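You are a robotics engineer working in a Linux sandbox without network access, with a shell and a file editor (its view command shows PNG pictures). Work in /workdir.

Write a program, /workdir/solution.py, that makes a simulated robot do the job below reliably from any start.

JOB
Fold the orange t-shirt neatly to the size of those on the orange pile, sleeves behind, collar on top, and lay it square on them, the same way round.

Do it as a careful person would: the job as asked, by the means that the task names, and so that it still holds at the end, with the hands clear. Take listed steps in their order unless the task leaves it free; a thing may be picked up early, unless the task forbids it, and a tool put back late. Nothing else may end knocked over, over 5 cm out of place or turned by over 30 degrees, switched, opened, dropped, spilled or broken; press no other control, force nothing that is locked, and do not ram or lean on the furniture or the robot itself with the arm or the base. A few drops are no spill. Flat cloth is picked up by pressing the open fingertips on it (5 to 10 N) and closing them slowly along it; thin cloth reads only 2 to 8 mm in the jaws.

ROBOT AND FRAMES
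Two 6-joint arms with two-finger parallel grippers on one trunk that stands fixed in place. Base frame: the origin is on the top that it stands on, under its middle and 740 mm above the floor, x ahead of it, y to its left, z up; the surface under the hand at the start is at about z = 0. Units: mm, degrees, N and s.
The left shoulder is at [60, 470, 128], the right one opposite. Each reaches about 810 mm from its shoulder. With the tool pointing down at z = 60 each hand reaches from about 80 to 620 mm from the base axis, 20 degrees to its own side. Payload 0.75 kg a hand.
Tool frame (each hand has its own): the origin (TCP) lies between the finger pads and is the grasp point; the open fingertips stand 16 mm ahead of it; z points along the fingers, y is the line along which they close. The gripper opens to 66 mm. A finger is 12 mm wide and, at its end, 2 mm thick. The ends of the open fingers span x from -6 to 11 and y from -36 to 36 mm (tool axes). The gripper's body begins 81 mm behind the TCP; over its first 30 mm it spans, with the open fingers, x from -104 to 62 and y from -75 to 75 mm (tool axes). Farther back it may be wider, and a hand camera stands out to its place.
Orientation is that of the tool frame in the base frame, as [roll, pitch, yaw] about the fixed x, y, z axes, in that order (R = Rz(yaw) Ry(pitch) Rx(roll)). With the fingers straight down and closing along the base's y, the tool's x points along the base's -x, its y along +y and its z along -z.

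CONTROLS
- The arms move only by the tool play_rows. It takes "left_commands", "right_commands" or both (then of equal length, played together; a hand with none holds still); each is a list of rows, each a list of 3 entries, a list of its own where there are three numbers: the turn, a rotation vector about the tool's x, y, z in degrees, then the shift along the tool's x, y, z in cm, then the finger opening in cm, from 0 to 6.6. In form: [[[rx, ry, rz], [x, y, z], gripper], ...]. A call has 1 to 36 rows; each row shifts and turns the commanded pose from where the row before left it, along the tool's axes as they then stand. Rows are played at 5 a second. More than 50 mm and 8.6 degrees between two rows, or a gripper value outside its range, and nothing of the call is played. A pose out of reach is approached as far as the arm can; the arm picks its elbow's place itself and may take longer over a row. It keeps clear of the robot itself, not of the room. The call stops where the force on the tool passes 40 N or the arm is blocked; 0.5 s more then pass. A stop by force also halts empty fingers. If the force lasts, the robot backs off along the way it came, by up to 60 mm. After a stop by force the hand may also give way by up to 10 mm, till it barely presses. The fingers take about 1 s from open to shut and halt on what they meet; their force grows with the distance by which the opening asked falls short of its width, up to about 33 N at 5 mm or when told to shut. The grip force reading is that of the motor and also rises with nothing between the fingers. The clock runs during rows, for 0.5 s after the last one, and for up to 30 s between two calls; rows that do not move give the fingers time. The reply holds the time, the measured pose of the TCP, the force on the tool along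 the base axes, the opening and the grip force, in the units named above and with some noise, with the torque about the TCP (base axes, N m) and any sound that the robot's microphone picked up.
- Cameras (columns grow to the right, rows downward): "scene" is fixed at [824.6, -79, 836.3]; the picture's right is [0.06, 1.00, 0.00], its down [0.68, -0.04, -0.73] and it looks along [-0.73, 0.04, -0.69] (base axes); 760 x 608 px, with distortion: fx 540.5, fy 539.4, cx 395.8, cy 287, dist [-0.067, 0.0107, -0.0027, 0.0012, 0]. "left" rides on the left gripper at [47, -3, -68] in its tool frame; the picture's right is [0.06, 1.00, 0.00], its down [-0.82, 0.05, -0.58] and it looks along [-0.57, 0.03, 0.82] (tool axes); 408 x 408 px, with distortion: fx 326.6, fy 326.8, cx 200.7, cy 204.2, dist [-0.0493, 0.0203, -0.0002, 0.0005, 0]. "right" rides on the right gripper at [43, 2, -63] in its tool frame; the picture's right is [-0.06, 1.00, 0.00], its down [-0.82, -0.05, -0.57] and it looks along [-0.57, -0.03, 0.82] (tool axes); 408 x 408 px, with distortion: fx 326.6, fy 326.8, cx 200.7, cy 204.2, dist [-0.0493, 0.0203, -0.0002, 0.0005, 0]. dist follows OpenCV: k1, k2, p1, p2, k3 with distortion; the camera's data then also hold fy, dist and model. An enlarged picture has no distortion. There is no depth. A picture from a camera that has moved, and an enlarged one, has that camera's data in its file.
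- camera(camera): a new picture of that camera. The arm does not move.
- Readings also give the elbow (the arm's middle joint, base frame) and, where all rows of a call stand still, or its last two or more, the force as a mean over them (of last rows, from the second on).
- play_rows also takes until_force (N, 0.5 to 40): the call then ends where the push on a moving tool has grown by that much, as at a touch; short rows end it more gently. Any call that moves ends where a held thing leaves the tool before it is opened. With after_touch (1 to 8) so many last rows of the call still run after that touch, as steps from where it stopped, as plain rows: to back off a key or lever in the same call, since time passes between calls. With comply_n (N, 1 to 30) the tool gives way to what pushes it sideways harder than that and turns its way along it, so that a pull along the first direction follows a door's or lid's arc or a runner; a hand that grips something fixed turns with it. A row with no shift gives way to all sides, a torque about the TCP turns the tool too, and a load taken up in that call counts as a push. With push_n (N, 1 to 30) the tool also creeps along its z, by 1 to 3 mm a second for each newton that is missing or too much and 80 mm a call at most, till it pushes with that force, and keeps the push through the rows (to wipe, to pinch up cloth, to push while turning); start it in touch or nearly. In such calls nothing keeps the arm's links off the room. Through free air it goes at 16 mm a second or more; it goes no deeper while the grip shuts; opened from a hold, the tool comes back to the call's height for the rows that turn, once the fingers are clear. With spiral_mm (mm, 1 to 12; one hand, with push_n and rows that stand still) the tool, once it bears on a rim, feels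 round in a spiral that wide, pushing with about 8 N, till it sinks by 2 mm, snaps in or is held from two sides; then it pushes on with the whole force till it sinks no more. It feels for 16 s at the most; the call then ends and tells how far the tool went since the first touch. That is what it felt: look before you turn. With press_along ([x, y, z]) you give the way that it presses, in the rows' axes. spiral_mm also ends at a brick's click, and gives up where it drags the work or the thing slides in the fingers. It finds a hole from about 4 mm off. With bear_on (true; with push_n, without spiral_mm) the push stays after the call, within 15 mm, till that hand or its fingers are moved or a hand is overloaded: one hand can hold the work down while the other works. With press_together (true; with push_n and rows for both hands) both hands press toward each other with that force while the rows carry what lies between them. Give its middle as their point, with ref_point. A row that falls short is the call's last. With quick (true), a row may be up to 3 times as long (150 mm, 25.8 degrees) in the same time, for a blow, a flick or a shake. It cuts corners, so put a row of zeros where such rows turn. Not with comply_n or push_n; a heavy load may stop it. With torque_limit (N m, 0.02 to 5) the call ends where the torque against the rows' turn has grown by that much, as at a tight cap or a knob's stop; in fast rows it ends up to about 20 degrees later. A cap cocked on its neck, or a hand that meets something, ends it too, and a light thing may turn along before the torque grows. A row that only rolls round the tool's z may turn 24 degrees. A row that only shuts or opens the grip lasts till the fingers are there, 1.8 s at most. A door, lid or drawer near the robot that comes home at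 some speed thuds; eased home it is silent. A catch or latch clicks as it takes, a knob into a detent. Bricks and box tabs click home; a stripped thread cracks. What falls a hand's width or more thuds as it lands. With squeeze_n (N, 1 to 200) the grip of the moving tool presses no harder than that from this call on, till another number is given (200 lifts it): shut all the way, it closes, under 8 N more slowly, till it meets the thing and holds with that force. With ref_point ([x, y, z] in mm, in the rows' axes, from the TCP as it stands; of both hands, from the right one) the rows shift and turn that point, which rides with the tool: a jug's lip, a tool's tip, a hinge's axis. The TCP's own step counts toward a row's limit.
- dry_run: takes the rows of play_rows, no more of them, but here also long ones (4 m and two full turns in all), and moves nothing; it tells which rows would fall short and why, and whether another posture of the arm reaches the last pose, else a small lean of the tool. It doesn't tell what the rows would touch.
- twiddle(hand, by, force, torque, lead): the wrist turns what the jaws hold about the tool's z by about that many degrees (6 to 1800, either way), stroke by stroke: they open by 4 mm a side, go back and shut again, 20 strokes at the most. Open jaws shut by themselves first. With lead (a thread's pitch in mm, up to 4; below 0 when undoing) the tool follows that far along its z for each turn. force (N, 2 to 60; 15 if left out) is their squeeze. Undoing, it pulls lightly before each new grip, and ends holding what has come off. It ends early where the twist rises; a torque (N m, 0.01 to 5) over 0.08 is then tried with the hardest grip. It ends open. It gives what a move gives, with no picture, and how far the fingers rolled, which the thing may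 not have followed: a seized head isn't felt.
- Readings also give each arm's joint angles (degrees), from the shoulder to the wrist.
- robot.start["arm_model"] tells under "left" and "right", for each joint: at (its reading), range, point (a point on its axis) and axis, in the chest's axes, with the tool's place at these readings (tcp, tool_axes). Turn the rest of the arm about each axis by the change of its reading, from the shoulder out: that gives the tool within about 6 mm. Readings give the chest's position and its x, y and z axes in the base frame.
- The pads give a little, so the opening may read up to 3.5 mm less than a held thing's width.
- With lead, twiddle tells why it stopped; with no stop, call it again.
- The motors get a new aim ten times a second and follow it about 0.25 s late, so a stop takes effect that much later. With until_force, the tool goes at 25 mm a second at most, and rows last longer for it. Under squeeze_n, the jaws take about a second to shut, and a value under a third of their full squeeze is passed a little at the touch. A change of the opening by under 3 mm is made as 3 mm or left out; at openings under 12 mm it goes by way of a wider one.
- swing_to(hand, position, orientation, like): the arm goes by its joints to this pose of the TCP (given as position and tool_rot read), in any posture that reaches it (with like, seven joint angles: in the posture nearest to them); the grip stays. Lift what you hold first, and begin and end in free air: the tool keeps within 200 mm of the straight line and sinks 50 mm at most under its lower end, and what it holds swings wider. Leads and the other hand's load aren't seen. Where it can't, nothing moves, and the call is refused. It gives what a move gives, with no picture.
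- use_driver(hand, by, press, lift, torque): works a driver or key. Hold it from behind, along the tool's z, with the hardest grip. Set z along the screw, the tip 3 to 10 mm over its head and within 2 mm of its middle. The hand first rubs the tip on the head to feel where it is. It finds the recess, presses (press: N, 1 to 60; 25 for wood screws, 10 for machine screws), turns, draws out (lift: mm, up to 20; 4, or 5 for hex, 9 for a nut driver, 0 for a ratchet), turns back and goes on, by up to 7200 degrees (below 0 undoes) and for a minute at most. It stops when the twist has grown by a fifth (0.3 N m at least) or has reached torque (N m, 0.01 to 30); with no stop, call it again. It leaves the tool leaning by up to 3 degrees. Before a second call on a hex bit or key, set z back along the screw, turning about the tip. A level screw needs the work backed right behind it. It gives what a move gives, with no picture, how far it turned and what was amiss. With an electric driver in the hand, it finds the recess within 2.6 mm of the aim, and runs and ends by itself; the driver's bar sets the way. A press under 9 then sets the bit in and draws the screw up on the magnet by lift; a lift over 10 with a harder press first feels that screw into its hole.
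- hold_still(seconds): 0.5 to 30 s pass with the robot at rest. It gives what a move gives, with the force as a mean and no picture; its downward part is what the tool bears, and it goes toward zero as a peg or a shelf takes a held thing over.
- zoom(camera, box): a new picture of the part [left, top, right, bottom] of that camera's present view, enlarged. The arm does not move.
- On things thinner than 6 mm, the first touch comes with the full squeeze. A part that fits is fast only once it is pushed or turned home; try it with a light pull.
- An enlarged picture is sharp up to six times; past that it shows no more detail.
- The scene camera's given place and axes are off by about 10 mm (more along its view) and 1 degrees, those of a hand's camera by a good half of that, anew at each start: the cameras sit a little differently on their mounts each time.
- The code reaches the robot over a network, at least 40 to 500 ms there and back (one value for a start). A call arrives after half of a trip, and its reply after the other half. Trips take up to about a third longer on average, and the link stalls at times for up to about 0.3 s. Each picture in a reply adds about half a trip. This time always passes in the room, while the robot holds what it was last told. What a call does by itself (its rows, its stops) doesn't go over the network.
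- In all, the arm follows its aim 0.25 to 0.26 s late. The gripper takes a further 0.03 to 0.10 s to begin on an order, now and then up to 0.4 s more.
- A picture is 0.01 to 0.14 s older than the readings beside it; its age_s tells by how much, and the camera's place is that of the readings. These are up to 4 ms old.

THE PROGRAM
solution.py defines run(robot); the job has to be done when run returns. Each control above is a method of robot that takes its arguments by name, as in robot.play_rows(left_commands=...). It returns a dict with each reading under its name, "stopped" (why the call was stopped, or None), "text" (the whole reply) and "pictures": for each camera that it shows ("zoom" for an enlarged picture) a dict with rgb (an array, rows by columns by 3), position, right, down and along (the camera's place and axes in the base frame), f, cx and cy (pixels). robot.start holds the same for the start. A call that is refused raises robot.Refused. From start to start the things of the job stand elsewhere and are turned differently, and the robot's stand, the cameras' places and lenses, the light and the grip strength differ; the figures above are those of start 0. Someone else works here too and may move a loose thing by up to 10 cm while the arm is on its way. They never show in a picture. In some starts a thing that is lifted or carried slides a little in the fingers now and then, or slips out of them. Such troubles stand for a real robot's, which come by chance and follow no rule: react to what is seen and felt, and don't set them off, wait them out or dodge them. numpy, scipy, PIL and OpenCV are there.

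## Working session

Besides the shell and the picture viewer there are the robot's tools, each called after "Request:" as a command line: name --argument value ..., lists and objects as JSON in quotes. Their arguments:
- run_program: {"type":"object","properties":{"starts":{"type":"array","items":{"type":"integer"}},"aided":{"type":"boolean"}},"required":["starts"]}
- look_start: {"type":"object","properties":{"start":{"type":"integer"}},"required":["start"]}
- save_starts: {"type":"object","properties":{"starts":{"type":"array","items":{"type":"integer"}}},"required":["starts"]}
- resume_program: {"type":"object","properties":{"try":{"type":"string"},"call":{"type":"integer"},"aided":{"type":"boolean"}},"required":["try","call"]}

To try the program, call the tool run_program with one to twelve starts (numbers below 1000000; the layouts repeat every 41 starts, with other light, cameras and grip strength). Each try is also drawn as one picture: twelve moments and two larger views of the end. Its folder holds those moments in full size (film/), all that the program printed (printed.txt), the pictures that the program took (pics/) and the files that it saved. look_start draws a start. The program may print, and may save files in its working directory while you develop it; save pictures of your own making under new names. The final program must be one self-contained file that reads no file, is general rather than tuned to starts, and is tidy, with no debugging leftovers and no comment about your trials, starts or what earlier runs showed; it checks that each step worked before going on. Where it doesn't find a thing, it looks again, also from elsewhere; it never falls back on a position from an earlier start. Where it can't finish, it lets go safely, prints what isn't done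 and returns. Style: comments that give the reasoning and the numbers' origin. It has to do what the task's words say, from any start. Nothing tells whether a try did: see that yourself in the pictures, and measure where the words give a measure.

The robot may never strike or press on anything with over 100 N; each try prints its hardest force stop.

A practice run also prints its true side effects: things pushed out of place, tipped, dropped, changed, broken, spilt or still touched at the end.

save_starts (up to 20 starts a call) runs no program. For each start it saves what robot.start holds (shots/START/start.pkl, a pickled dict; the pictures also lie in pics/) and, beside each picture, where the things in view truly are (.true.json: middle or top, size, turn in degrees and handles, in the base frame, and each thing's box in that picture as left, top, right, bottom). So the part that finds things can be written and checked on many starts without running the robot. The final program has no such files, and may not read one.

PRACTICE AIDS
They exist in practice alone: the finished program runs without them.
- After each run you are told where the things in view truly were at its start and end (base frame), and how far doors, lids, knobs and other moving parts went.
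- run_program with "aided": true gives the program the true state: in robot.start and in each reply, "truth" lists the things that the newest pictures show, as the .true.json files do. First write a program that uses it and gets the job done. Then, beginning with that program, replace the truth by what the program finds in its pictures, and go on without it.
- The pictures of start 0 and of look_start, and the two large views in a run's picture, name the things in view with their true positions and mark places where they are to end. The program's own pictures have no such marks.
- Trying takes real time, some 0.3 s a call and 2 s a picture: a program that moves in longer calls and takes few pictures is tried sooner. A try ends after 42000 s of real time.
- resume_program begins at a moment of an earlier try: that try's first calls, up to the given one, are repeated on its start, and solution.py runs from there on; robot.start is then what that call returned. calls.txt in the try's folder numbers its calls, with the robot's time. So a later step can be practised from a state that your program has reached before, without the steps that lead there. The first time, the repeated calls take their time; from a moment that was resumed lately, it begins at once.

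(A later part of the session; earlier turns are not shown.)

```bash
cd /workdir/dev; cat m.py
```

```text
# ---------------------------------------------------------------------------
# The job
# ---------------------------------------------------------------------------

PILE_TOP = 42.0
FOLDED_Z, FOLDED_TOP = 15.0, 36.0  # the height of a folded shirt's outline, and of its top
FLAT_ENOUGH = 24.0                 # mm of flaws that the folds hide
SIZE_MM, STRAY_MM = 20.0, 14.0     # the job allows 25 mm for size and edges and 15 for what sticks out
ROUNDED = 6.0                      # seen from above, the pile's rounded edges make it this much too small
HOME_MM, HOME_DEGREES = 20.0, 9.0  # the pile is back in its place; well inside what the job allows
PILE_SPARE = 220.0                 # the table goes on this far beyond the middle of a pile
ROUNDS, GRIPS = 6, 70              # how often the folding is begun, and cloth is gripped, at the most


class GiveUp(Exception):
    """The job cannot be finished."""


class Misfolded(Exception):
    """The shirt has to be spread anew."""


class Job:
    def __init__(self, robot):
        self.arms = Arms(robot)
        self.eyes = Eyes(robot, self.arms)
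        self.folds = Folds()
        self.pile = self.room = self.far_edge = None
        self.home = None               # where the pile lay before it was first pushed
        self.table = self.mask = None  # the newest map of the shirt, and where it covers the table, if it does
        self.grips_left = GRIPS
        self.looks = 0  #D

    # --- Finding things

    def survey(self):
        """A map of all the table in front of the robot."""
        x, y = GRID[..., 0], GRID[..., 1]
        front = (x > 0) & (x < 700) & (np.abs(y) < 520) & (TO_ROBOT > 30)
        self.arms.go_park()
        table = TableMap([self.eyes.take('scene')], z=FEATURE_Z)
        return self.eyes.fill(table, lambda seen: front | grown(seen.orange, 30), 8)

    def calibrate(self):
        """Finds the joints' and cameras' errors from many views of the cloth, then the pile and the
        table's edge. Returns the shirt's outline."""
        for seed in range(4):
            table = self.survey()
            centres = [middle_of(mask) for mask in pieces(table.orange, neck=35)]
            views = list(table.views)
            for hand in HANDS if centres else ():
                self.arms.go_park(other(hand))
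                views += self.eyes.varied_views(hand, centres, 9 + 2 * seed, 7 * seed)
            pairs = matched_rays(views, centres)
            if not pairs:
                continue
            errors, gaps = fit_errors(views, pairs)
            log('calibrated', len(gaps), np.median(gaps), errors)  #D
            # A good fit has thousands of pairs of rays, which meet within a millimetre.
            if len(gaps) < 600 or np.median(gaps) > 1.5:
                continue
            self.eyes.errors = errors
            self.arms.offset = {hand: errors[hand][:6] for hand in HANDS}
            views = [view.correct(errors) for view in views]
            pile, others = find_pile(TableMap(views, z=FEATURE_Z))
            if pile and others:
                self.far_edge = TableMap(views, z=0.0).far_edge()
                pile.top = PILE_TOP
                self.set_pile(pile)
                return outline(others[0])
        raise GiveUp('the pile and the loose shirt were not both found')

    def set_pile(self, pile):
        if self.home is None:
            FREE_Y[:] = np.percentile([*FREE_Y, pile.centre[1] + np.sign(pile.centre[1]) * (PILE_SPARE + WALL_GAP)], [0, 100])
        self.pile, self.room = pile, Room(pile, self.far_edge)
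        log('pile', pile.pose, '%.0f x %.0f' % (pile.width, pile.length), 'edge', self.far_edge, self.true_pile())  #D

    def true_pile(self):  #D
        return [np.array([*t['centre'][:2], wrap(t['yaw'] + 90.0)]) for t in self.arms.reply.get('truth', []) if 'folded' in t['name']]  #D

    def see_stack(self, expected, shirt=None):
        """The stack that is nearest to where it is expected, and its mask. shirt: a mask to leave out."""
        near = polygon_mask(expected.corners(margin=30))
        off_shirt = np.ones_like(near) if shirt is None else ~grown(shirt, 8)
        self.arms.go_park()
        table = TableMap(z=expected.top - 10)
        for region, squarest in ((near, 0.7), (self.room.to_edge > 0, 0.7), (near, 0.0)):
            self.eyes.fill(table, lambda seen: (region | grown(seen.orange & off_shirt, 20)) & (TO_ROBOT > 20), 4)
            found = [mask for mask in pieces(table.orange & off_shirt, neck=35) if squareness(mask) > squarest]
            if found:
                self.note('pile', table, centre=expected.centre)  #D
                mask = closed(min(found, key=lambda mask: distance(middle_of(mask), expected.centre)))
                shown = print_place(table, mask)
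                return Stack.around(mask, shown[1] if shown else expected.up, expected.top), mask
        raise GiveUp('the pile is not to be seen')

    def measure_pile(self, expected):
        """Finds the pile anew, from straight above."""
        seen, _ = self.see_stack(expected, self.mask)
        log('  seen', seen.pose, '%.0f x %.0f' % (seen.width, seen.length), 'expected', expected.pose)  #D
        self.set_pile(seen if self.home is None else expected.at(seen.pose))

    def note(self, tag, table, **more):  #D
        self.looks += 1  #D
        dump('look%02d' % self.looks, dict(views=[v.__dict__ for v in table.views], pile=self.pile.__dict__, home=self.home and self.home.__dict__, free=FREE_Y, edge=self.far_edge, errors=self.eyes.errors, truth=self.arms.reply.get('truth'), commanded=self.arms.commanded, clock=self.arms.reply['clock'], marks=getattr(self, 'marks', []), tag=tag, z=table.z, **more))  #D
        log('LOOK', self.looks, tag, len(table.views), 't', self.arms.reply['clock'], time.strftime('%H:%M'), [(t['centre'], t.get('top_z'), t.get('lies_open')) for t in self.arms.reply.get('truth', []) if 'neck' in t])  #D

    def find_shirt(self, expected, z=CLOTH_Z):
        """Maps the shirt, which is expected round these points of the table. Tells whether it was seen."""
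        near = grown(hull_of(expected), 20)
        off_pile = ~polygon_mask(self.pile.corners(margin=14))
        free = (self.room.to_things > 10) & (self.room.to_edge > -40)
        self.arms.go_park()
        table = TableMap(z=z, pile=self.pile)
        for region in (near, free):
            self.eyes.fill(table, lambda seen: free & (region | grown(seen.orange & off_pile, 30)), 6)
            if found := pieces(table.orange & off_pile):
                self.table, self.mask = table, found[0]
                self.note(getattr(self, 'tag', ''), table)  #D
                return True
        return False

    def look(self, expected, z=CLOTH_Z):
        if not self.find_shirt(expected, z):
            raise GiveUp('the shirt is not to be seen')

    # --- Handling

    def attempt(self, moves, carry):
        """Runs moves, which grip, carry and let go; lets go whatever happens. Tells whether all went as planned."""
        self.grips_left -= 1
        if self.grips_left < 0:
            raise GiveUp('too many tries')
        log('CARRY', self.tag, '%.2f' % carry.strain, {h: (w[0, :4], w[-1, :4]) for h, w in carry.ways.items()})  #D
        self.marks = [w[i, :2] for w in carry.ways.values() for i in (0, -1)]  #D
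        try:
            moves(self.arms, carry)
            return True
        except Blocked as trouble:
            log('BLOCKED', trouble)  #D
            release(self.arms, list(carry.paths), min(carry.opening - 16, 40))
            return False

    def carry_out(self, carry, z=CLOTH_Z):
        """Pinches, carries, lets go and looks."""
        done = self.attempt(pinch_and_carry, carry)
        self.look(carry.footprint if done and carry.footprint is not None else outline(self.mask), z)
        return done

    # --- The pile

    def slide_pile(self, arrived, plan_haul, most):
        """Pushes the pile, and looks after each push, until arrived(pile). Tells whether it did."""
        if self.home is None and not arrived(self.pile):
            # Someone may have moved it since it was found; its place is where it lies now.
            self.measure_pile(self.pile)
        haul = None
        for _ in range(most):
            if arrived(self.pile):
                return True
            self.home = self.home or self.pile
            t0 = time.time()  #D
            haul = haul or plan_haul()
            carry = haul.next_push(self.pile)
            log('PUSH', carry and list(carry.paths), '%.1f s' % (time.time() - t0))  #D
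            if carry is None:
                return False
            try:
                push(self.arms, carry)
            except Blocked as trouble:
                log('BLOCKED', trouble)  #D
                let_go(self.arms, list(carry.paths), FULLY_OPEN)
            self.measure_pile(self.pile.at(carry.leads_to))
        return arrived(self.pile)

    def off_home(self, poses):
        """Below 1 where the pile is back in its place."""
        return np.maximum(distance(poses[..., :2], self.home.centre) / HOME_MM,
                          np.abs(wrap(poses[..., 2] - self.home.pose[2])) / HOME_DEGREES)

    def haul_home(self, shirt=None):
        return Haul(self.room, self.pile, shirt, lambda poses: np.where(self.off_home(poses) < 0.9, self.off_home(poses), np.inf))

    def haul_to(self, stack):
        """To where the folded shirt can be laid on the pile, with the way home in mind."""
        home = self.haul_home()
        return Haul(self.room, self.pile, stack, lambda poses: transfer_costs(stack, self.pile, poses) + home.remaining(poses) / 2)

    def make_room(self):
        """Slides the pile off the place where the shirt is to lie flat."""
        place = fold_place(self.room)
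        to_shirt = signed_distance(hull_of(place.unfolded(PATTERN)))

        def gaps(poses):
            return map_value(to_shirt, placed(self.pile.rim(), poses[..., :2], directions_of(poses[..., 2]))).min(-1)

        def haul_aside():
            onward = self.haul_to(folded_at(place, self.pile))
            return Haul(self.room, self.pile, box_round(self.mask), lambda poses: np.where(
                gaps(poses) > 24, onward.remaining(poses) + np.maximum(60 - gaps(poses), 0) / 40, np.inf))

        self.slide_pile(lambda pile: gaps(pile.pose) > 14, haul_aside, most=8)

    def return_pile(self):
        if self.home is None:
            return
        self.slide_pile(lambda pile: self.off_home(pile.pose) < 1.25, lambda: self.haul_home(box_round(self.mask)), most=18)
        log('  HOME', '%.2f' % self.off_home(self.pile.pose), self.home.pose, self.pile.pose)  #D
        if self.off_home(self.pile.pose) > 2:
            raise GiveUp('the pile is not back in its place')

    # --- Spreading

    def spread(self):
        """Lays the shirt out until it is flat, front down and where it can be folded. Returns how it lies."""
        last, kinds = None, []
        while True:
            self.make_room()
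            marks = [middle_of(mark) if area(mark) > least else None
                     for mark, least in zip(print_marks(self.table, self.mask), (400, 150))]
            kind = kinds[-1] if kinds else None
            if kind == 'hem':
                place = fold_place(self.room)
                flat = tracked(fit_lie(self.mask, [[*place.origin, place.angle]], self.far_edge), self.mask, (1, -1), self.far_edge)
                log('  flat? flaws %.0f' % flaws(flat, self.mask, self.far_edge), flat.unfolded(np.zeros(2)), flat.angle, marks)  #D
                if marks[0] is not None:
                    last.side = -last.side
                elif flaws(flat, self.mask, self.far_edge) < FLAT_ENOUGH:
                    return flat
            # What has been tried again and again is left out, so that the shirt gets hung up anew.
            worn = {each for each, most in (('hem', 3), ('across', 3), ('cuffs', 3), ('ends', 4), ('apex', 3), ('missed', 3))
                    if kinds.count(each) >= most}
            carry = None
            if not worn:
                lie = self.folds.lie(self.mask)
                front = facing(lie, marks, kind == 'cuffs' or kind in ('hem', 'across'))
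                log('  area %.0f match %.2f front %d marks %s' % (area(self.mask) / 1000, lie.match, front, marks))  #D
                if kind in ('hem', 'across'):
                    carry = self.lay_by_hem(self.hem_again(last), last.side)
                if not carry and lie.match > 0.84:
                    carry = self.lay_by_fit(lie, front)
                if not carry and kind == 'ends':
                    carry = self.lay_by_apex()
                if not carry and kinds:
                    carry = self.lay_by_ends()
            if not carry:
                carry, kinds = self.hang(last if kind == 'hang' else None), []
            self.tag = carry.kind  #D
            kinds.append(carry.kind if self.carry_out(carry) else 'missed')
            last = carry

    def hem_again(self, last):
        """The grips at the hem's corners, which the last lay has left on top and in front; None if they are not there."""
        grips = []
        for released, opposite in zip(last.released, last.released[::-1]):
            aside = unit(released - opposite)
            outward = unit(last.direction + aside)
            corner = corner_near(self.mask, released + 24 * outward, outward)
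            if distance(corner, released) > 70:
                return None
            grips.append(corner - HEM_GRIP[0] * last.direction - (HEM - HEM_GRIP)[1] * aside)
        return grips

    def lay_by_hem(self, grips, side):
        """side: toward which side of the grips' line the hands must lead for the front to end down."""
        if grips is None:
            return None
        lays = Lays(self.room, grips, 2 * HEM_GRIP[1] + 6, HEM_DROP, (side,), HEM_OPENING)
        return named('hem', lays.onto(fold_place(self.room))) or named('across', lays.crosswise())

    def lay_by_fit(self, lie, front):
        """The hem's corners make the shirt flat; the cuffs, or a corner and the far cuff, bring them out."""
        def grips(*corners):
            if all(lie.is_free(mirrored(corner, side)) for corner, _, side in corners):
                return [corner_grip(lie, self.mask, mirrored(corner, side), mirrored(grip, side)) for corner, grip, side in corners]
            return None

        carry = self.lay_by_hem(grips((HEM, HEM_GRIP, 1), (HEM, HEM_GRIP, -1)), front)
        # On a shirt that is nearly flat the cuffs lie tucked under.
        if area(self.mask) > 0.8 * area(PATTERN_DISTANCE < 0):
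            return carry
        if not carry and (cuffs := grips((CUFF_TOP, CUFF_GRIP, 1), (CUFF_TOP, CUFF_GRIP, -1))):
            carry = named('cuffs', Lays(self.room, cuffs, 2 * CUFF_GRIP[1], CUFF_DROP, (-front,)).anywhere(by_cuffs=True))
        for side in (1, -1):
            if not carry and (ends := grips((HEM, CORNER_GRIP, side), (CUFF_TOP, CUFF_GRIP, -side))):
                carry = named('ends', Lays(self.room, ends, 480.0, ENDS_DROP).anywhere())
        return carry

    def lay_by_ends(self):
        """Laid in a line, the shirt has a hem corner at one end and the far cuff at the other."""
        ends = farthest_pair(self.mask)
        if distance(*ends) < 455 or area(self.mask) > 0.8 * area(PATTERN_DISTANCE < 0):
            return None
        grips = [tip_near(self.mask, end)[0] for end in ends]
        apart_now = distance(*grips)
        return named('ends', Lays(self.room, grips, max(min(apart_now + 35, 485), apart_now + 5), ENDS_DROP).anywhere())

    def lay_by_apex(self):
        """Laid by its ends, the shirt is a triangle. The hem runs from the more pointed end to the apex."""
        pointed, blunt = sorted(farthest_pair(self.mask), key=lambda end: area(self.mask & (distance(GRID, end) < 110)))
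        points = outline(self.mask)
        points = points[np.abs(distance(points, pointed) - 270) < 70]
        if not len(points) or area(self.mask) > 0.8 * area(PATTERN_DISTANCE < 0):
            return None
        heights = np.abs((points - pointed) @ left_of(unit(blunt - pointed)))
        if heights.max() < 110:
            return None
        apex = points[heights.argmax()]
        # A sleeve often lies on the apex itself, so the hem is pinched a little short of it.
        grips = [tip_near(self.mask, pointed)[0], tip_near(self.mask, apex + 22 * unit(pointed - apex), 24.0)[0]]
        apart_now = distance(*grips)
        return named('apex', Lays(self.room, grips, np.clip(270, apart_now + 5, apart_now + 35), HEM_DROP).anywhere())

    def hang(self, last):
        """Hangs the shirt up by what stands out most; after such a lay that is the end that trailed."""
        points = outline(self.mask)[::4]
        points = points[self.room.can_pinch(points.T)]
        away_from = next(iter(last.ways.values()))[-1, :2] if last else middle_of(self.mask)
        tried = []
        for point in points[np.argsort(-distance(points, away_from))]:
            if all(distance(point, earlier) > 50 for earlier in tried):
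                tried.append(point)
                if carry := plan_line(self.room, *tip_near(self.mask, point)):
                    return named('hang', carry)
        raise GiveUp('the shirt is out of reach')

    # --- Folding

    def fold_side(self, lie, side, open_sides, shift):
        """Folds one side onto the back, shift farther out than usual. Returns the Lie, which may have moved."""
        def line_at(x):
            return self.pile.width / 2 + SIDE_SPARE + shift - HEM_TAPER * (SLEEVE_X - x) / (SLEEVE_X - HEM_BITE)

        for _ in range(5):
            corner = lie.unfolded(np.array([120.0, side * min(side_edges(lie, self.mask, side, [120])[0] - 25, 130)]))
            hem_x = 120 - edge_at(self.mask, corner, -lie.up) + HEM_BITE
            stations = np.r_[np.arange(hem_x - 12, 235, 12), np.arange(245.0, 360, 12)]
            over = side_edges(lie, self.mask, side, stations) - line_at(stations) - np.where(stations < 150, 8, 0)
            log('  side', side, 'hem_x %.0f' % hem_x, lie.unfolded(np.zeros(2)), '%.1f' % lie.angle, 'over', over.round())  #D
            grips = []
            for part, usual in ((stations < 240, hem_x), (stations > 240, SLEEVE_X)):
                if over[part].max() > STICKS_OUT:
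                    x = usual if np.interp(usual, stations, over) > 0.6 * over[part].max() else stations[part][over[part].argmax()]
                    reach = side_edges(lie, self.mask, side, [x])[0]
                    # A small flap springs back unless it is taken well over.
                    grips.append((x, reach, min(2 * line_at(x) + SIDE_LOOP - max(reach, HEM[1] * (reach > 130)), reach - 65)))
            if not grips:
                return lie
            carry = plan_side_fold(lie, side, grips, self.pile) or plan_side_fold(lie, side, grips[-1:], self.pile)
            if carry is None:
                break
            self.tag = 'side%+d' % side  #D
            log('  grips', np.array(grips))  #D
            self.carry_out(carry)
            lie = tracked(lie, self.mask, open_sides, self.far_edge)
        raise Misfolded

    def fold(self, lie):
        """Folds both sides onto the back and the collar's half over the hem."""
        # A fold draws the shirt toward its side, so the side that is nearer to the middle goes first.
        first = -1 if lie.unfolded(np.zeros(2))[1] > 0 else 1
        lie = self.fold_side(lie, first, (-first,), 0.0)
        narrow = self.pile.width / 2 + SIDE_SPARE - np.median(side_edges(lie, self.mask, first, [250, 280, 310, 340]))
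        lie = self.fold_side(lie, -first, (), np.clip(0.7 * narrow, -10, 10))
        self.fold_across(self.draw_in(along_strip(lie, self.mask)))

    def draw_in(self, lie):
        """On a shallow table the shoulders hang over the edge, where they cannot be pinched."""
        overhang = lie.unfolded(np.array([SHOULDER_X, 0.0]))[0] - self.far_edge
        if overhang < 4:
            return lie
        carry = plan_draw_in(lie, self.mask, overhang + 2 * EDGE_GAP, self.pile)
        if carry is None:
            raise Misfolded
        self.tag = 'draw'  #D
        log('  overhang %.0f' % overhang)  #D
        self.carry_out(carry)
        moved = Lie(*(lie.origin + (shoulder_ends(lie, self.mask).mean() - SHOULDER_X) * lie.up), lie.angle)
        return tracked(moved, self.mask, (), self.far_edge)

    def fold_across(self, lie):
        for _ in range(3):
            lie = along_strip(lie, self.mask)
            ends = shoulder_ends(lie, self.mask)
            log('  shoulders', ends, lie.unfolded(np.zeros(2)), '%.1f' % lie.angle, *[side_edges(lie, self.mask, s, [50, 120, 190, 250, 300, 350, 390]) for s in (1, -1)])  #D
            # What stands out beyond the other shoulder is the collar's tip, too thin to hold.
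            ends = np.minimum(ends, min(ends.min() + 8, (self.far_edge - EDGE_GAP - lie.unfolded(np.zeros(2))[0]) / lie.up[0]))
            carry = ends.min() > SHOULDER_X - 40 and plan_cross_fold(lie, ends, self.pile)
            if not carry:
                break
            self.tag = 'cross'  #D
            carry.footprint = folded_at(lie, self.pile).corners()
            if self.carry_out(carry, FOLDED_Z):
                return
        raise Misfolded

    def folded_shirt(self, lenience):
        """The folded shirt on the table, if it is neat: of the pile's size, the print in its middle."""
        self.mask = closed(self.mask)
        stack = printed_stack(self.table, self.mask)
        if stack is None:
            raise Misfolded
        off_middle = stack.local(print_place(self.table, self.mask)[0])[1]
        misfit = np.array([stack.width - self.pile.width, stack.length - self.pile.length]) - ROUNDED
        flaw = max(np.abs([*misfit, off_middle]).max() / SIZE_MM, sticking_out(stack, self.mask) / STRAY_MM)
        log('  dark from collar end %.0f' % (stack.length / 2 - stack.local(middle_of(print_marks(self.table, self.mask)[1]))[0]))  #D
        log('  folded %.0f x %.0f sticks %.0f square %.2f flaw %.2f' % (stack.width, stack.length, sticking_out(stack, self.mask), squareness(self.mask), flaw), stack.pose, 'print', stack.local(print_place(self.table, self.mask)[0]))  #D
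        planned = folded_at(fold_place(self.room), self.pile)
        if flaw > lenience or distance(stack.corners(), planned.corners()).max() > 100:
            raise Misfolded
        stack.top = FOLDED_TOP
        return stack

    # --- Onto the pile

    def put_on_pile(self, stack, lenience):
        """Brings the pile within reach and lays the folded shirt on it. Tells whether it lies well there."""
        def planned(pile):
            return pile.gaps(pile.pose, stack) > 12 and plan_transfer(stack, self.mask, pile)

        self.measure_pile(self.pile)
        self.slide_pile(planned, partial(self.haul_to, stack), most=14)
        carry, middle = planned(self.pile), middle_of(self.mask)
        if not carry:
            raise GiveUp('the pile cannot be brought within reach of both hands')
        self.tag = 'again'  #D
        self.look(stack.corners(), FOLDED_Z)
        log('  moved', middle_of(closed(self.mask)) - middle, 'gap %.0f' % self.pile.gaps(self.pile.pose, stack))  #D
        if distance(middle_of(closed(self.mask)), middle) > 9:
            return False
        self.tag = 'transfer'  #D
        done = self.attempt(transfer, carry)
        if done:
            pat(self.arms, self.pile)
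        higher = self.pile.at(self.pile.pose)
        higher.top += FOLDED_TOP
        laid, mask = self.see_stack(higher)
        edges = np.abs(self.pile.local(laid.centre)) + np.abs([laid.length - higher.length, laid.width - higher.width]) / 2
        flaw = max(edges.max() / (SIZE_MM + 3), sticking_out(laid, mask) / (STRAY_MM + 5), abs(wrap(laid.pose[2] - higher.pose[2])) / 8)
        log('  LAID flaw %.2f %.0f x %.0f sticks %.0f' % (flaw, laid.width, laid.length, sticking_out(laid, mask)), self.pile.local(laid.centre), '%.1f' % wrap(laid.pose[2] - higher.pose[2]))  #D
        if done and flaw < lenience:
            self.mask = None
            self.set_pile(higher.at(laid.pose))
            return True
        self.home = self.home or self.pile
        if done or not self.find_shirt(np.vstack([stack.corners(), outline(mask)]), FOLDED_Z):
            self.take_off_pile()
        self.measure_pile(self.pile)
        return False

    def take_off_pile(self):
        """Lifts the shirt off the pile by a shoulder, and lays it on the table."""
        for side in (1, -1):
            shoulder = self.pile.point(np.array([self.pile.length / 2 - 45, side * 50.0]))
            if carry := plan_line(self.room, shoulder, heading(self.pile.up) + 90, self.pile.top + 8):
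                self.tag = 'off'  #D
                self.attempt(pinch_and_carry, carry)
                if self.find_shirt(carry.footprint):
                    return
        self.mask = None
        raise GiveUp('the shirt does not lie neatly on the pile')

    def fold_onto_pile(self):
        self.look(self.calibrate())
        if fold_place(self.room).unfolded(np.array([SLEEVE_X, 0.0]))[0] > self.far_edge - EDGE_GAP:
            raise GiveUp('the table is too shallow to lay the shirt flat in front of the robot')
        # In the last round a nearly neat shirt on the pile is better than none.
        for lenience in [1.0] * (ROUNDS - 1) + [1.5]:
            with suppress(Misfolded):
                self.fold(self.spread())
                while not self.put_on_pile(self.folded_shirt(lenience), lenience):
                    continue
                if lenience > 1:
                    print('The shirt is on the pile, but may not be quite neat.')
                return
            log('MISFOLDED')  #D
        raise GiveUp('the shirt would not fold neatly')


def named(kind, carry):
    if carry:
        carry.kind = kind
    return carry


def run(robot):
    job = Job(robot)
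    job.grips_left = 44  #D
    for step in (job.fold_onto_pile, job.return_pile):
        try:
            step()
        except GiveUp as reason:
            log('GIVE UP', reason)  #D
            print('Not done:', reason)
    job.arms.go_park()
```

```bash
cd /workdir/dev; cat f.py s.py
```

```text
# ---------------------------------------------------------------------------
# Folding
# ---------------------------------------------------------------------------

SLEEVE_X = 318.0  # where along the pattern the sleeves are pinched
HEM_BITE = 24.0   # and how far from the hem the sides are; farther in, the corner flops back
# The side folds taper toward the hem. That gives the flaps there enough cloth to stay down,
# and makes up for the width that the cross fold squeezes out of them.
HEM_TAPER = 8.0
SIDE_SPARE = 2.0   # the side folds lie this far beyond the pile's half width
STICKS_OUT = 22.0  # a smaller flap does not stay down when it is turned over
SIDE_LOOP, CROSS_LOOP = 33.0, 14.0  # cloth that the round of a fold and the pinched ridge take up
SHOULDER_X, SHOULDER_Y = 425.0, 68.0  # the cross fold's grips hold both the shoulder and the sleeve's flap
COLLAR_EXTRA = 20.0                 # the collar's tips stand out beyond the shoulders
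FOLD_X = 310.0                      # any nearer, and the hands could not lay the collar down beside the pole
# The arcs of the folds: part of the way, height as a part of the flap's length, part of the last tilt.
# A side goes over high, so that it hangs and does not shove the shirt.
SIDE_ARC = ((0, 0.3, 0), (0.2, 0.7, 0), (0.5, 0.87, 0.3), (0.8, 0.62, 0.7), (1.04, 0.2, 1), (1, 0, 1))
# The collar's half is let down hanging straight. If it leaned over, the sleeves would swing open under it.
CROSS_ARC = ((0.25, 0.52, 0), (0.5, 0.95, 0.2), (0.65, 0.7, 0.3), (0.8, 0.42, 0.5), (0.93, 0.17, 1), (1.02, 0.08, 1), (1, 0, 1))
# Drawing the strip in: by how much it comes, reckoned for a hanging chain, if its hem's grips go to this x and z.
DRAW_IN, DRAW_Y = np.array([[30, 68, 30], [50, 60, 70], [88, 46, 120], [122, 34, 160]], float), 69.0


def fold_place(room):
    """Where both hands reach all of the flat shirt: straight ahead, hem near, the collar on the table."""
    return Lie(np.clip(room.far_edge - NECK_SIDE[0] - 6, 85, 122) + PATTERN_MIDDLE[0], 0.0, 0.0)


def edge_at(mask, start, direction):
    """How far from start the mask ends along direction."""
    steps = np.arange(0.0, 320)
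    return steps[map_value(mask, start + steps[:, None] * direction) > 0.5].max(initial=0)


def side_edges(lie, mask, side, stations):
    """How far the shirt reaches to one side of its middle line at these x of the pattern."""
    return np.array([edge_at(mask, lie.unfolded(np.array([x, 0.0])), side * left_of(lie.up)) for x in stations])


def tracked(lie, mask, open_sides, far_edge):
    """The pattern's place from the parts of the outline that no fold has changed."""
    points = outline(mask)
    collar_shows = lie.unfolded(NECK)[0] < far_edge
    numbers = before = np.r_[lie.origin, lie.angle]
    for tolerance in (12, 5, 3):
        x, y = Lie(*numbers).on_pattern(points).T
        use = (x > 370) & (np.abs(y) < 72) & collar_shows
        for side in open_sides:
            use |= (x > 45) & (x < 225) & (side * y > 0)
        if use.sum() < 30:
            break

        def misfit(n):
            # Where the collar or the sides are missing, the hem is taken to have stayed in what they would tell.
            hem_moved = Lie(*before).on_pattern(Lie(*n).unfolded(np.zeros(2)))
            return np.r_[Lie(*n).outline_distance(points[use]), np.repeat(hem_moved, [20 * (not collar_shows), 20 * (not open_sides)])]
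        numbers = least_squares(misfit, numbers, loss='cauchy', f_scale=tolerance, x_scale=(1, 1, 0.3)).x
    return Lie(*numbers)


def along_strip(lie, mask):
    """The Lie moved onto the middle line of the strip that the side folds have left."""
    stations = np.arange(130.0, 380, 20)
    left, right = (side_edges(lie, mask, side, stations) for side in (1, -1))
    whole = left + right > 150
    if whole.sum() < 5:
        return lie
    slope, offset = np.polyfit(stations[whole] - PATTERN_MIDDLE[0], (left - right)[whole] / 2, 1)
    return Lie(*(lie.origin + offset * left_of(lie.up)), lie.angle + np.degrees(np.arctan(slope)))


def shoulder_ends(lie, mask):
    """The x on the pattern at which the strip ends, on the lines of the cross fold's two grips."""
    return np.array([200 + edge_at(mask, lie.unfolded(np.array([200.0, side * SHOULDER_Y])), lie.up) for side in (1, -1)])


def fold_way(edge, goal, inward, bite, opening, arc, land, last_tilt):
    """The way that turns the cloth's edge over from edge to goal. The inner finger bites this far
    in from the edge and the outer one stands on the table, so little cloth is gathered.
    The fingers end at the height land, pointing back at the fold, as the cloth runs."""
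    start, end = edge + bite * inward, goal - bite * inward
    free = distance(start, end) / 2 + 5
    rows = [[*(start - opening / 2 * inward), 0, 0]]
    rows += [[*(start + part * (end - start)), land + height * free, swing * last_tilt] for part, height, swing in arc]
    return np.array([[x, y, z, heading(inward) - 90, 0, tilt] for x, y, z, tilt in rows])


def side_way(lie, side, x, reach, goal, last_tilt):
    """The way for the edge at x of the pattern, from reach to goal beside the middle line."""
    edge, landing = lie.unfolded(np.array([[x, side * reach], [x, side * goal]]))
    return fold_way(edge, landing, -side * left_of(lie.up), 25.0, 36.0, SIDE_ARC, 14.0, last_tilt)


def plan_side_fold(lie, side, grips, pile):
    """One or both hands turn a side over. grips: (x, reach, goal) for each, the hem's first."""
    options = []
    for tilt in (-50.0, -25.0, 0.0):
        ways = [side_way(lie, side, *grip, tilt if grip[0] > 150 else -45.0) for grip in grips]
        # The far hand comes across to the hem, which it only reaches with its jaws askew.
        options += [Carry(dict(zip(hands, ways)), 36.0, 22.0, (0, 25, -25, 45, -45), boxes=[(pile,)])
                    for hands in (HANDS, HANDS[::-1])]
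        for carry in options[-2:]:
            carry.strain += (50 + tilt) / 500
    return easiest(options)


def cross_fold_x(length):
    """Where on the pattern to fold across, for the collar's half to come out this long."""
    return NECK_SIDE[0] - length - COLLAR_EXTRA - CROSS_LOOP


def tow_for(lie, length):
    """By how much the strip has to be drawn away from the robot before it is folded across."""
    return max(FOLD_X - lie.unfolded(np.array([cross_fold_x(length), 0.0]))[0], 0) * lie.up


def side_by_side(ways, opening, pace, pile):
    """The Carry for two ways across the strip. The hands are wider than the grips are apart,
    so their fingers lean toward each other. A lean that had to change on the way would twist the cloth."""
    for way, opposite in zip(ways, ways[::-1]):
        way[:, 4] = np.sign(toward(way[0, 3]) @ (opposite - way)[0, :2])
    for give, skews, leans in ((9.0, (0,), (30, 38, 46)), (16.0, (0,), (38, 46, 54)), (30.0, (0, 20, -20), (38, 46))):
        for lean, hands in product(leans, (HANDS, HANDS[::-1])):
            carry = Carry({hand: way * [1, 1, 1, 1, lean, 1] for hand, way in zip(hands, ways)},
                          opening, pace, skews, give=give, boxes=[(pile,)])
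            if carry.possible:
                return carry
    return None


def plan_draw_in(lie, mask, by, pile):
    """Both hands draw the strip this far toward the robot by its hem. The pole is in the way,
    so the hem goes up along it, and is let down again with the slack in a wave."""
    x, z = (np.interp(by, DRAW_IN[:, 0], column) for column in DRAW_IN.T[1:])
    ways = []
    for side in (1, -1):
        inside = lie.unfolded(np.array([100.0, side * DRAW_Y]))
        grip = inside - (edge_at(mask, inside, -lie.up) - HEM_GRIP[0]) * lie.up
        rows = [[*grip, 0], [*grip, 24], [x, side * DRAW_Y, z], [DRAW_IN[0, 1], side * DRAW_Y, DRAW_IN[0, 2]]]
        ways.append(np.array([[*row, lie.angle + 90, 0, 0] for row in rows]))
    return side_by_side(ways, HEM_OPENING, 18.0, pile)


def plan_cross_fold(lie, ends, pile):
    """Both hands turn the shoulders, which end at these x of the pattern, over onto the hem."""
    fold, tow = cross_fold_x(pile.length), tow_for(lie, pile.length)
    ways = []
    for x, side in zip(ends, (1, -1)):
        edge, goal = lie.unfolded(np.array([[x, side * SHOULDER_Y], [2 * fold + CROSS_LOOP - x, side * SHOULDER_Y]]))
        way = fold_way(edge + tow, goal + tow, -lie.up, 38.0, 44.0, CROSS_ARC, 22.0, -40.0)[[0, *range(len(CROSS_ARC) + 1)]]
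        # The pinch itself draws the cloth on by some 14 mm, which the tow need not.
        way[0, :2] -= tow
        way[1, :3] += [*(-14 * lie.up), 20]
        ways.append(way)
    return side_by_side(ways, 44.0, 30.0, pile)


def folded_at(lie, pile):
    """Where the folded shirt will lie."""
    middle = lie.unfolded(np.array([cross_fold_x(pile.length) - pile.length / 2, 0.0])) + tow_for(lie, pile.length)
    return Stack(middle, -lie.up, pile.width, pile.length, FOLDED_TOP)


# ---------------------------------------------------------------------------
# How the shirt lies
# ---------------------------------------------------------------------------

# Half of the flat shirt's outline, measured on a map: x from the hem to the collar, y across.
HEM, ARMPIT, CUFF_LOW, CUFF_TOP, SHOULDER_SEAM, NECK_SIDE, NECK = HALF_OUTLINE = np.array(
    [[0, 157], [252, 159], [248, 200], [332, 246], [390, 140], [432, 53], [418, 0]], float)
PATTERN = np.vstack([HALF_OUTLINE, HALF_OUTLINE[-2::-1] * (1, -1)])
PATTERN_DISTANCE = signed_distance(polygon_mask(PATTERN))
PATTERN_MIDDLE = middle_of(PATTERN_DISTANCE < 0)


def mirrored(point, side):
    return point * np.array([1, side])


class Lie:
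    """The pattern on the table; what would lie beyond a straight fold is turned over it."""

    def __init__(self, x, y, angle, fold_angle=0.0, fold_at=5000.0):
        self.origin, self.angle = np.array([x, y]), angle
        self.up = toward(angle)
        self.axes = np.array([self.up, left_of(self.up)])
        self.normal, self.fold_at = toward(fold_angle), fold_at
        self.match = 0.0

    def on_pattern(self, points):
        return (points - self.origin) @ self.axes.T + PATTERN_MIDDLE

    def unfolded(self, pattern_points):
        return (pattern_points - PATTERN_MIDDLE) @ self.axes + self.origin

    def beyond(self, points):
        return (points - self.origin) @ self.normal - self.fold_at

    def turned_over(self, points):
        return points - 2 * self.beyond(points)[..., None] * self.normal

    def on_table(self, pattern_points):
        points = self.unfolded(pattern_points)
        return np.where(self.beyond(points)[..., None] > 0, self.turned_over(points), points)

    def layer_distances(self, points):
        return [map_value(PATTERN_DISTANCE, self.on_pattern(at)) for at in (points, self.turned_over(points))]

    def outline_distance(self, points):
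        return np.maximum(np.minimum(*self.layer_distances(points)), self.beyond(points))

    def is_free(self, pattern_point):
        """Whether this corner has no other layer over or under it, or lies at the fold's end."""
        point = self.on_table(pattern_point[None])
        return max(self.layer_distances(point))[0] > 12 or abs(self.beyond(point)[0]) < 35


def fit_lie(mask, guesses, far_edge=np.inf):
    """The Lie that matches the mask best, refined from each of the guesses of its numbers.
    What hangs over the table's far edge tells nothing."""
    near = (grown(mask, 70) & (GRID[..., 0] < far_edge - 25))[::4, ::4]
    points, seen = GRID[::4, ::4][near].astype(float), signed_distance(mask)[::4, ::4][near]
    lies = []
    for numbers in guesses:
        for band in (25, 8):
            numbers = least_squares(lambda n: np.tanh(Lie(*n).outline_distance(points) / band) - np.tanh(seen / band),
                                    numbers, x_scale='jac', max_nfev=12, diff_step=None).x
        lie = Lie(*numbers)
        covered = lie.outline_distance(points) < 0
        lie.match = (covered & (seen < 0)).sum() / (covered | (seen < 0)).sum()
        lies.append(lie)
    return max(lies, key=lambda lie: lie.match)


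class Folds:
    """The shapes of the pattern folded once in every way, to compare a mask with."""

    def __init__(self):
        # Points behind a fold that runs along the y axis, with the shape's middle at y = 0.
        self.points = plane_grid((-495, 0), (-330, 331), 10).reshape(-1, 2).astype(float)
        self.numbers, shapes = [], []
        for angle in range(0, 360, 6):
            reach = ((PATTERN - PATTERN_MIDDLE) @ toward(-angle)).max()
            for depth in np.arange(0, reach + 12, 12):
                covered = Lie(-depth, 0, angle, 0, depth).outline_distance(self.points) < 0
                shift = -self.points[covered, 1].mean()
                self.numbers.append((depth, shift, angle))
                shapes.append(Lie(-depth, shift, angle, 0, depth).outline_distance(self.points) < 0)
        self.shapes = np.array(shapes, np.float32)

    def lie(self, mask):
        """A fold shows as a long edge of the mask's hull."""
        hull = cv2.approxPolyDP(cv2.convexHull(outline(mask).astype(np.float32)), 14, True)[:, 0].astype(float)
        edges = sorted(zip(hull, np.roll(hull, -1, 0)), key=lambda edge: -distance(*edge))[:4]
        middle, guesses = middle_of(mask), []
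        for a, b in edges:
            normal = left_of(unit(b - a))
            normal *= np.sign((a - middle) @ normal)
            axes = np.array([normal, left_of(normal)])
            foot = middle + normal * np.percentile((outline(mask) - middle) @ normal, 90)
            seen = (map_value(mask, foot + self.points @ axes) > 0.5).astype(np.float32)
            common = self.shapes @ seen
            matches = common / (self.shapes.sum(1) + seen.sum() - common)
            for n in np.argsort(-matches)[:2]:
                depth, shift, angle = self.numbers[n]
                guesses.append((matches[n], [*(foot + np.array([-depth, shift]) @ axes),
                                             angle + heading(normal), heading(normal), depth]))
        return fit_lie(mask, [numbers for _, numbers in sorted(guesses, key=lambda guess: -guess[0])[:4]])
```

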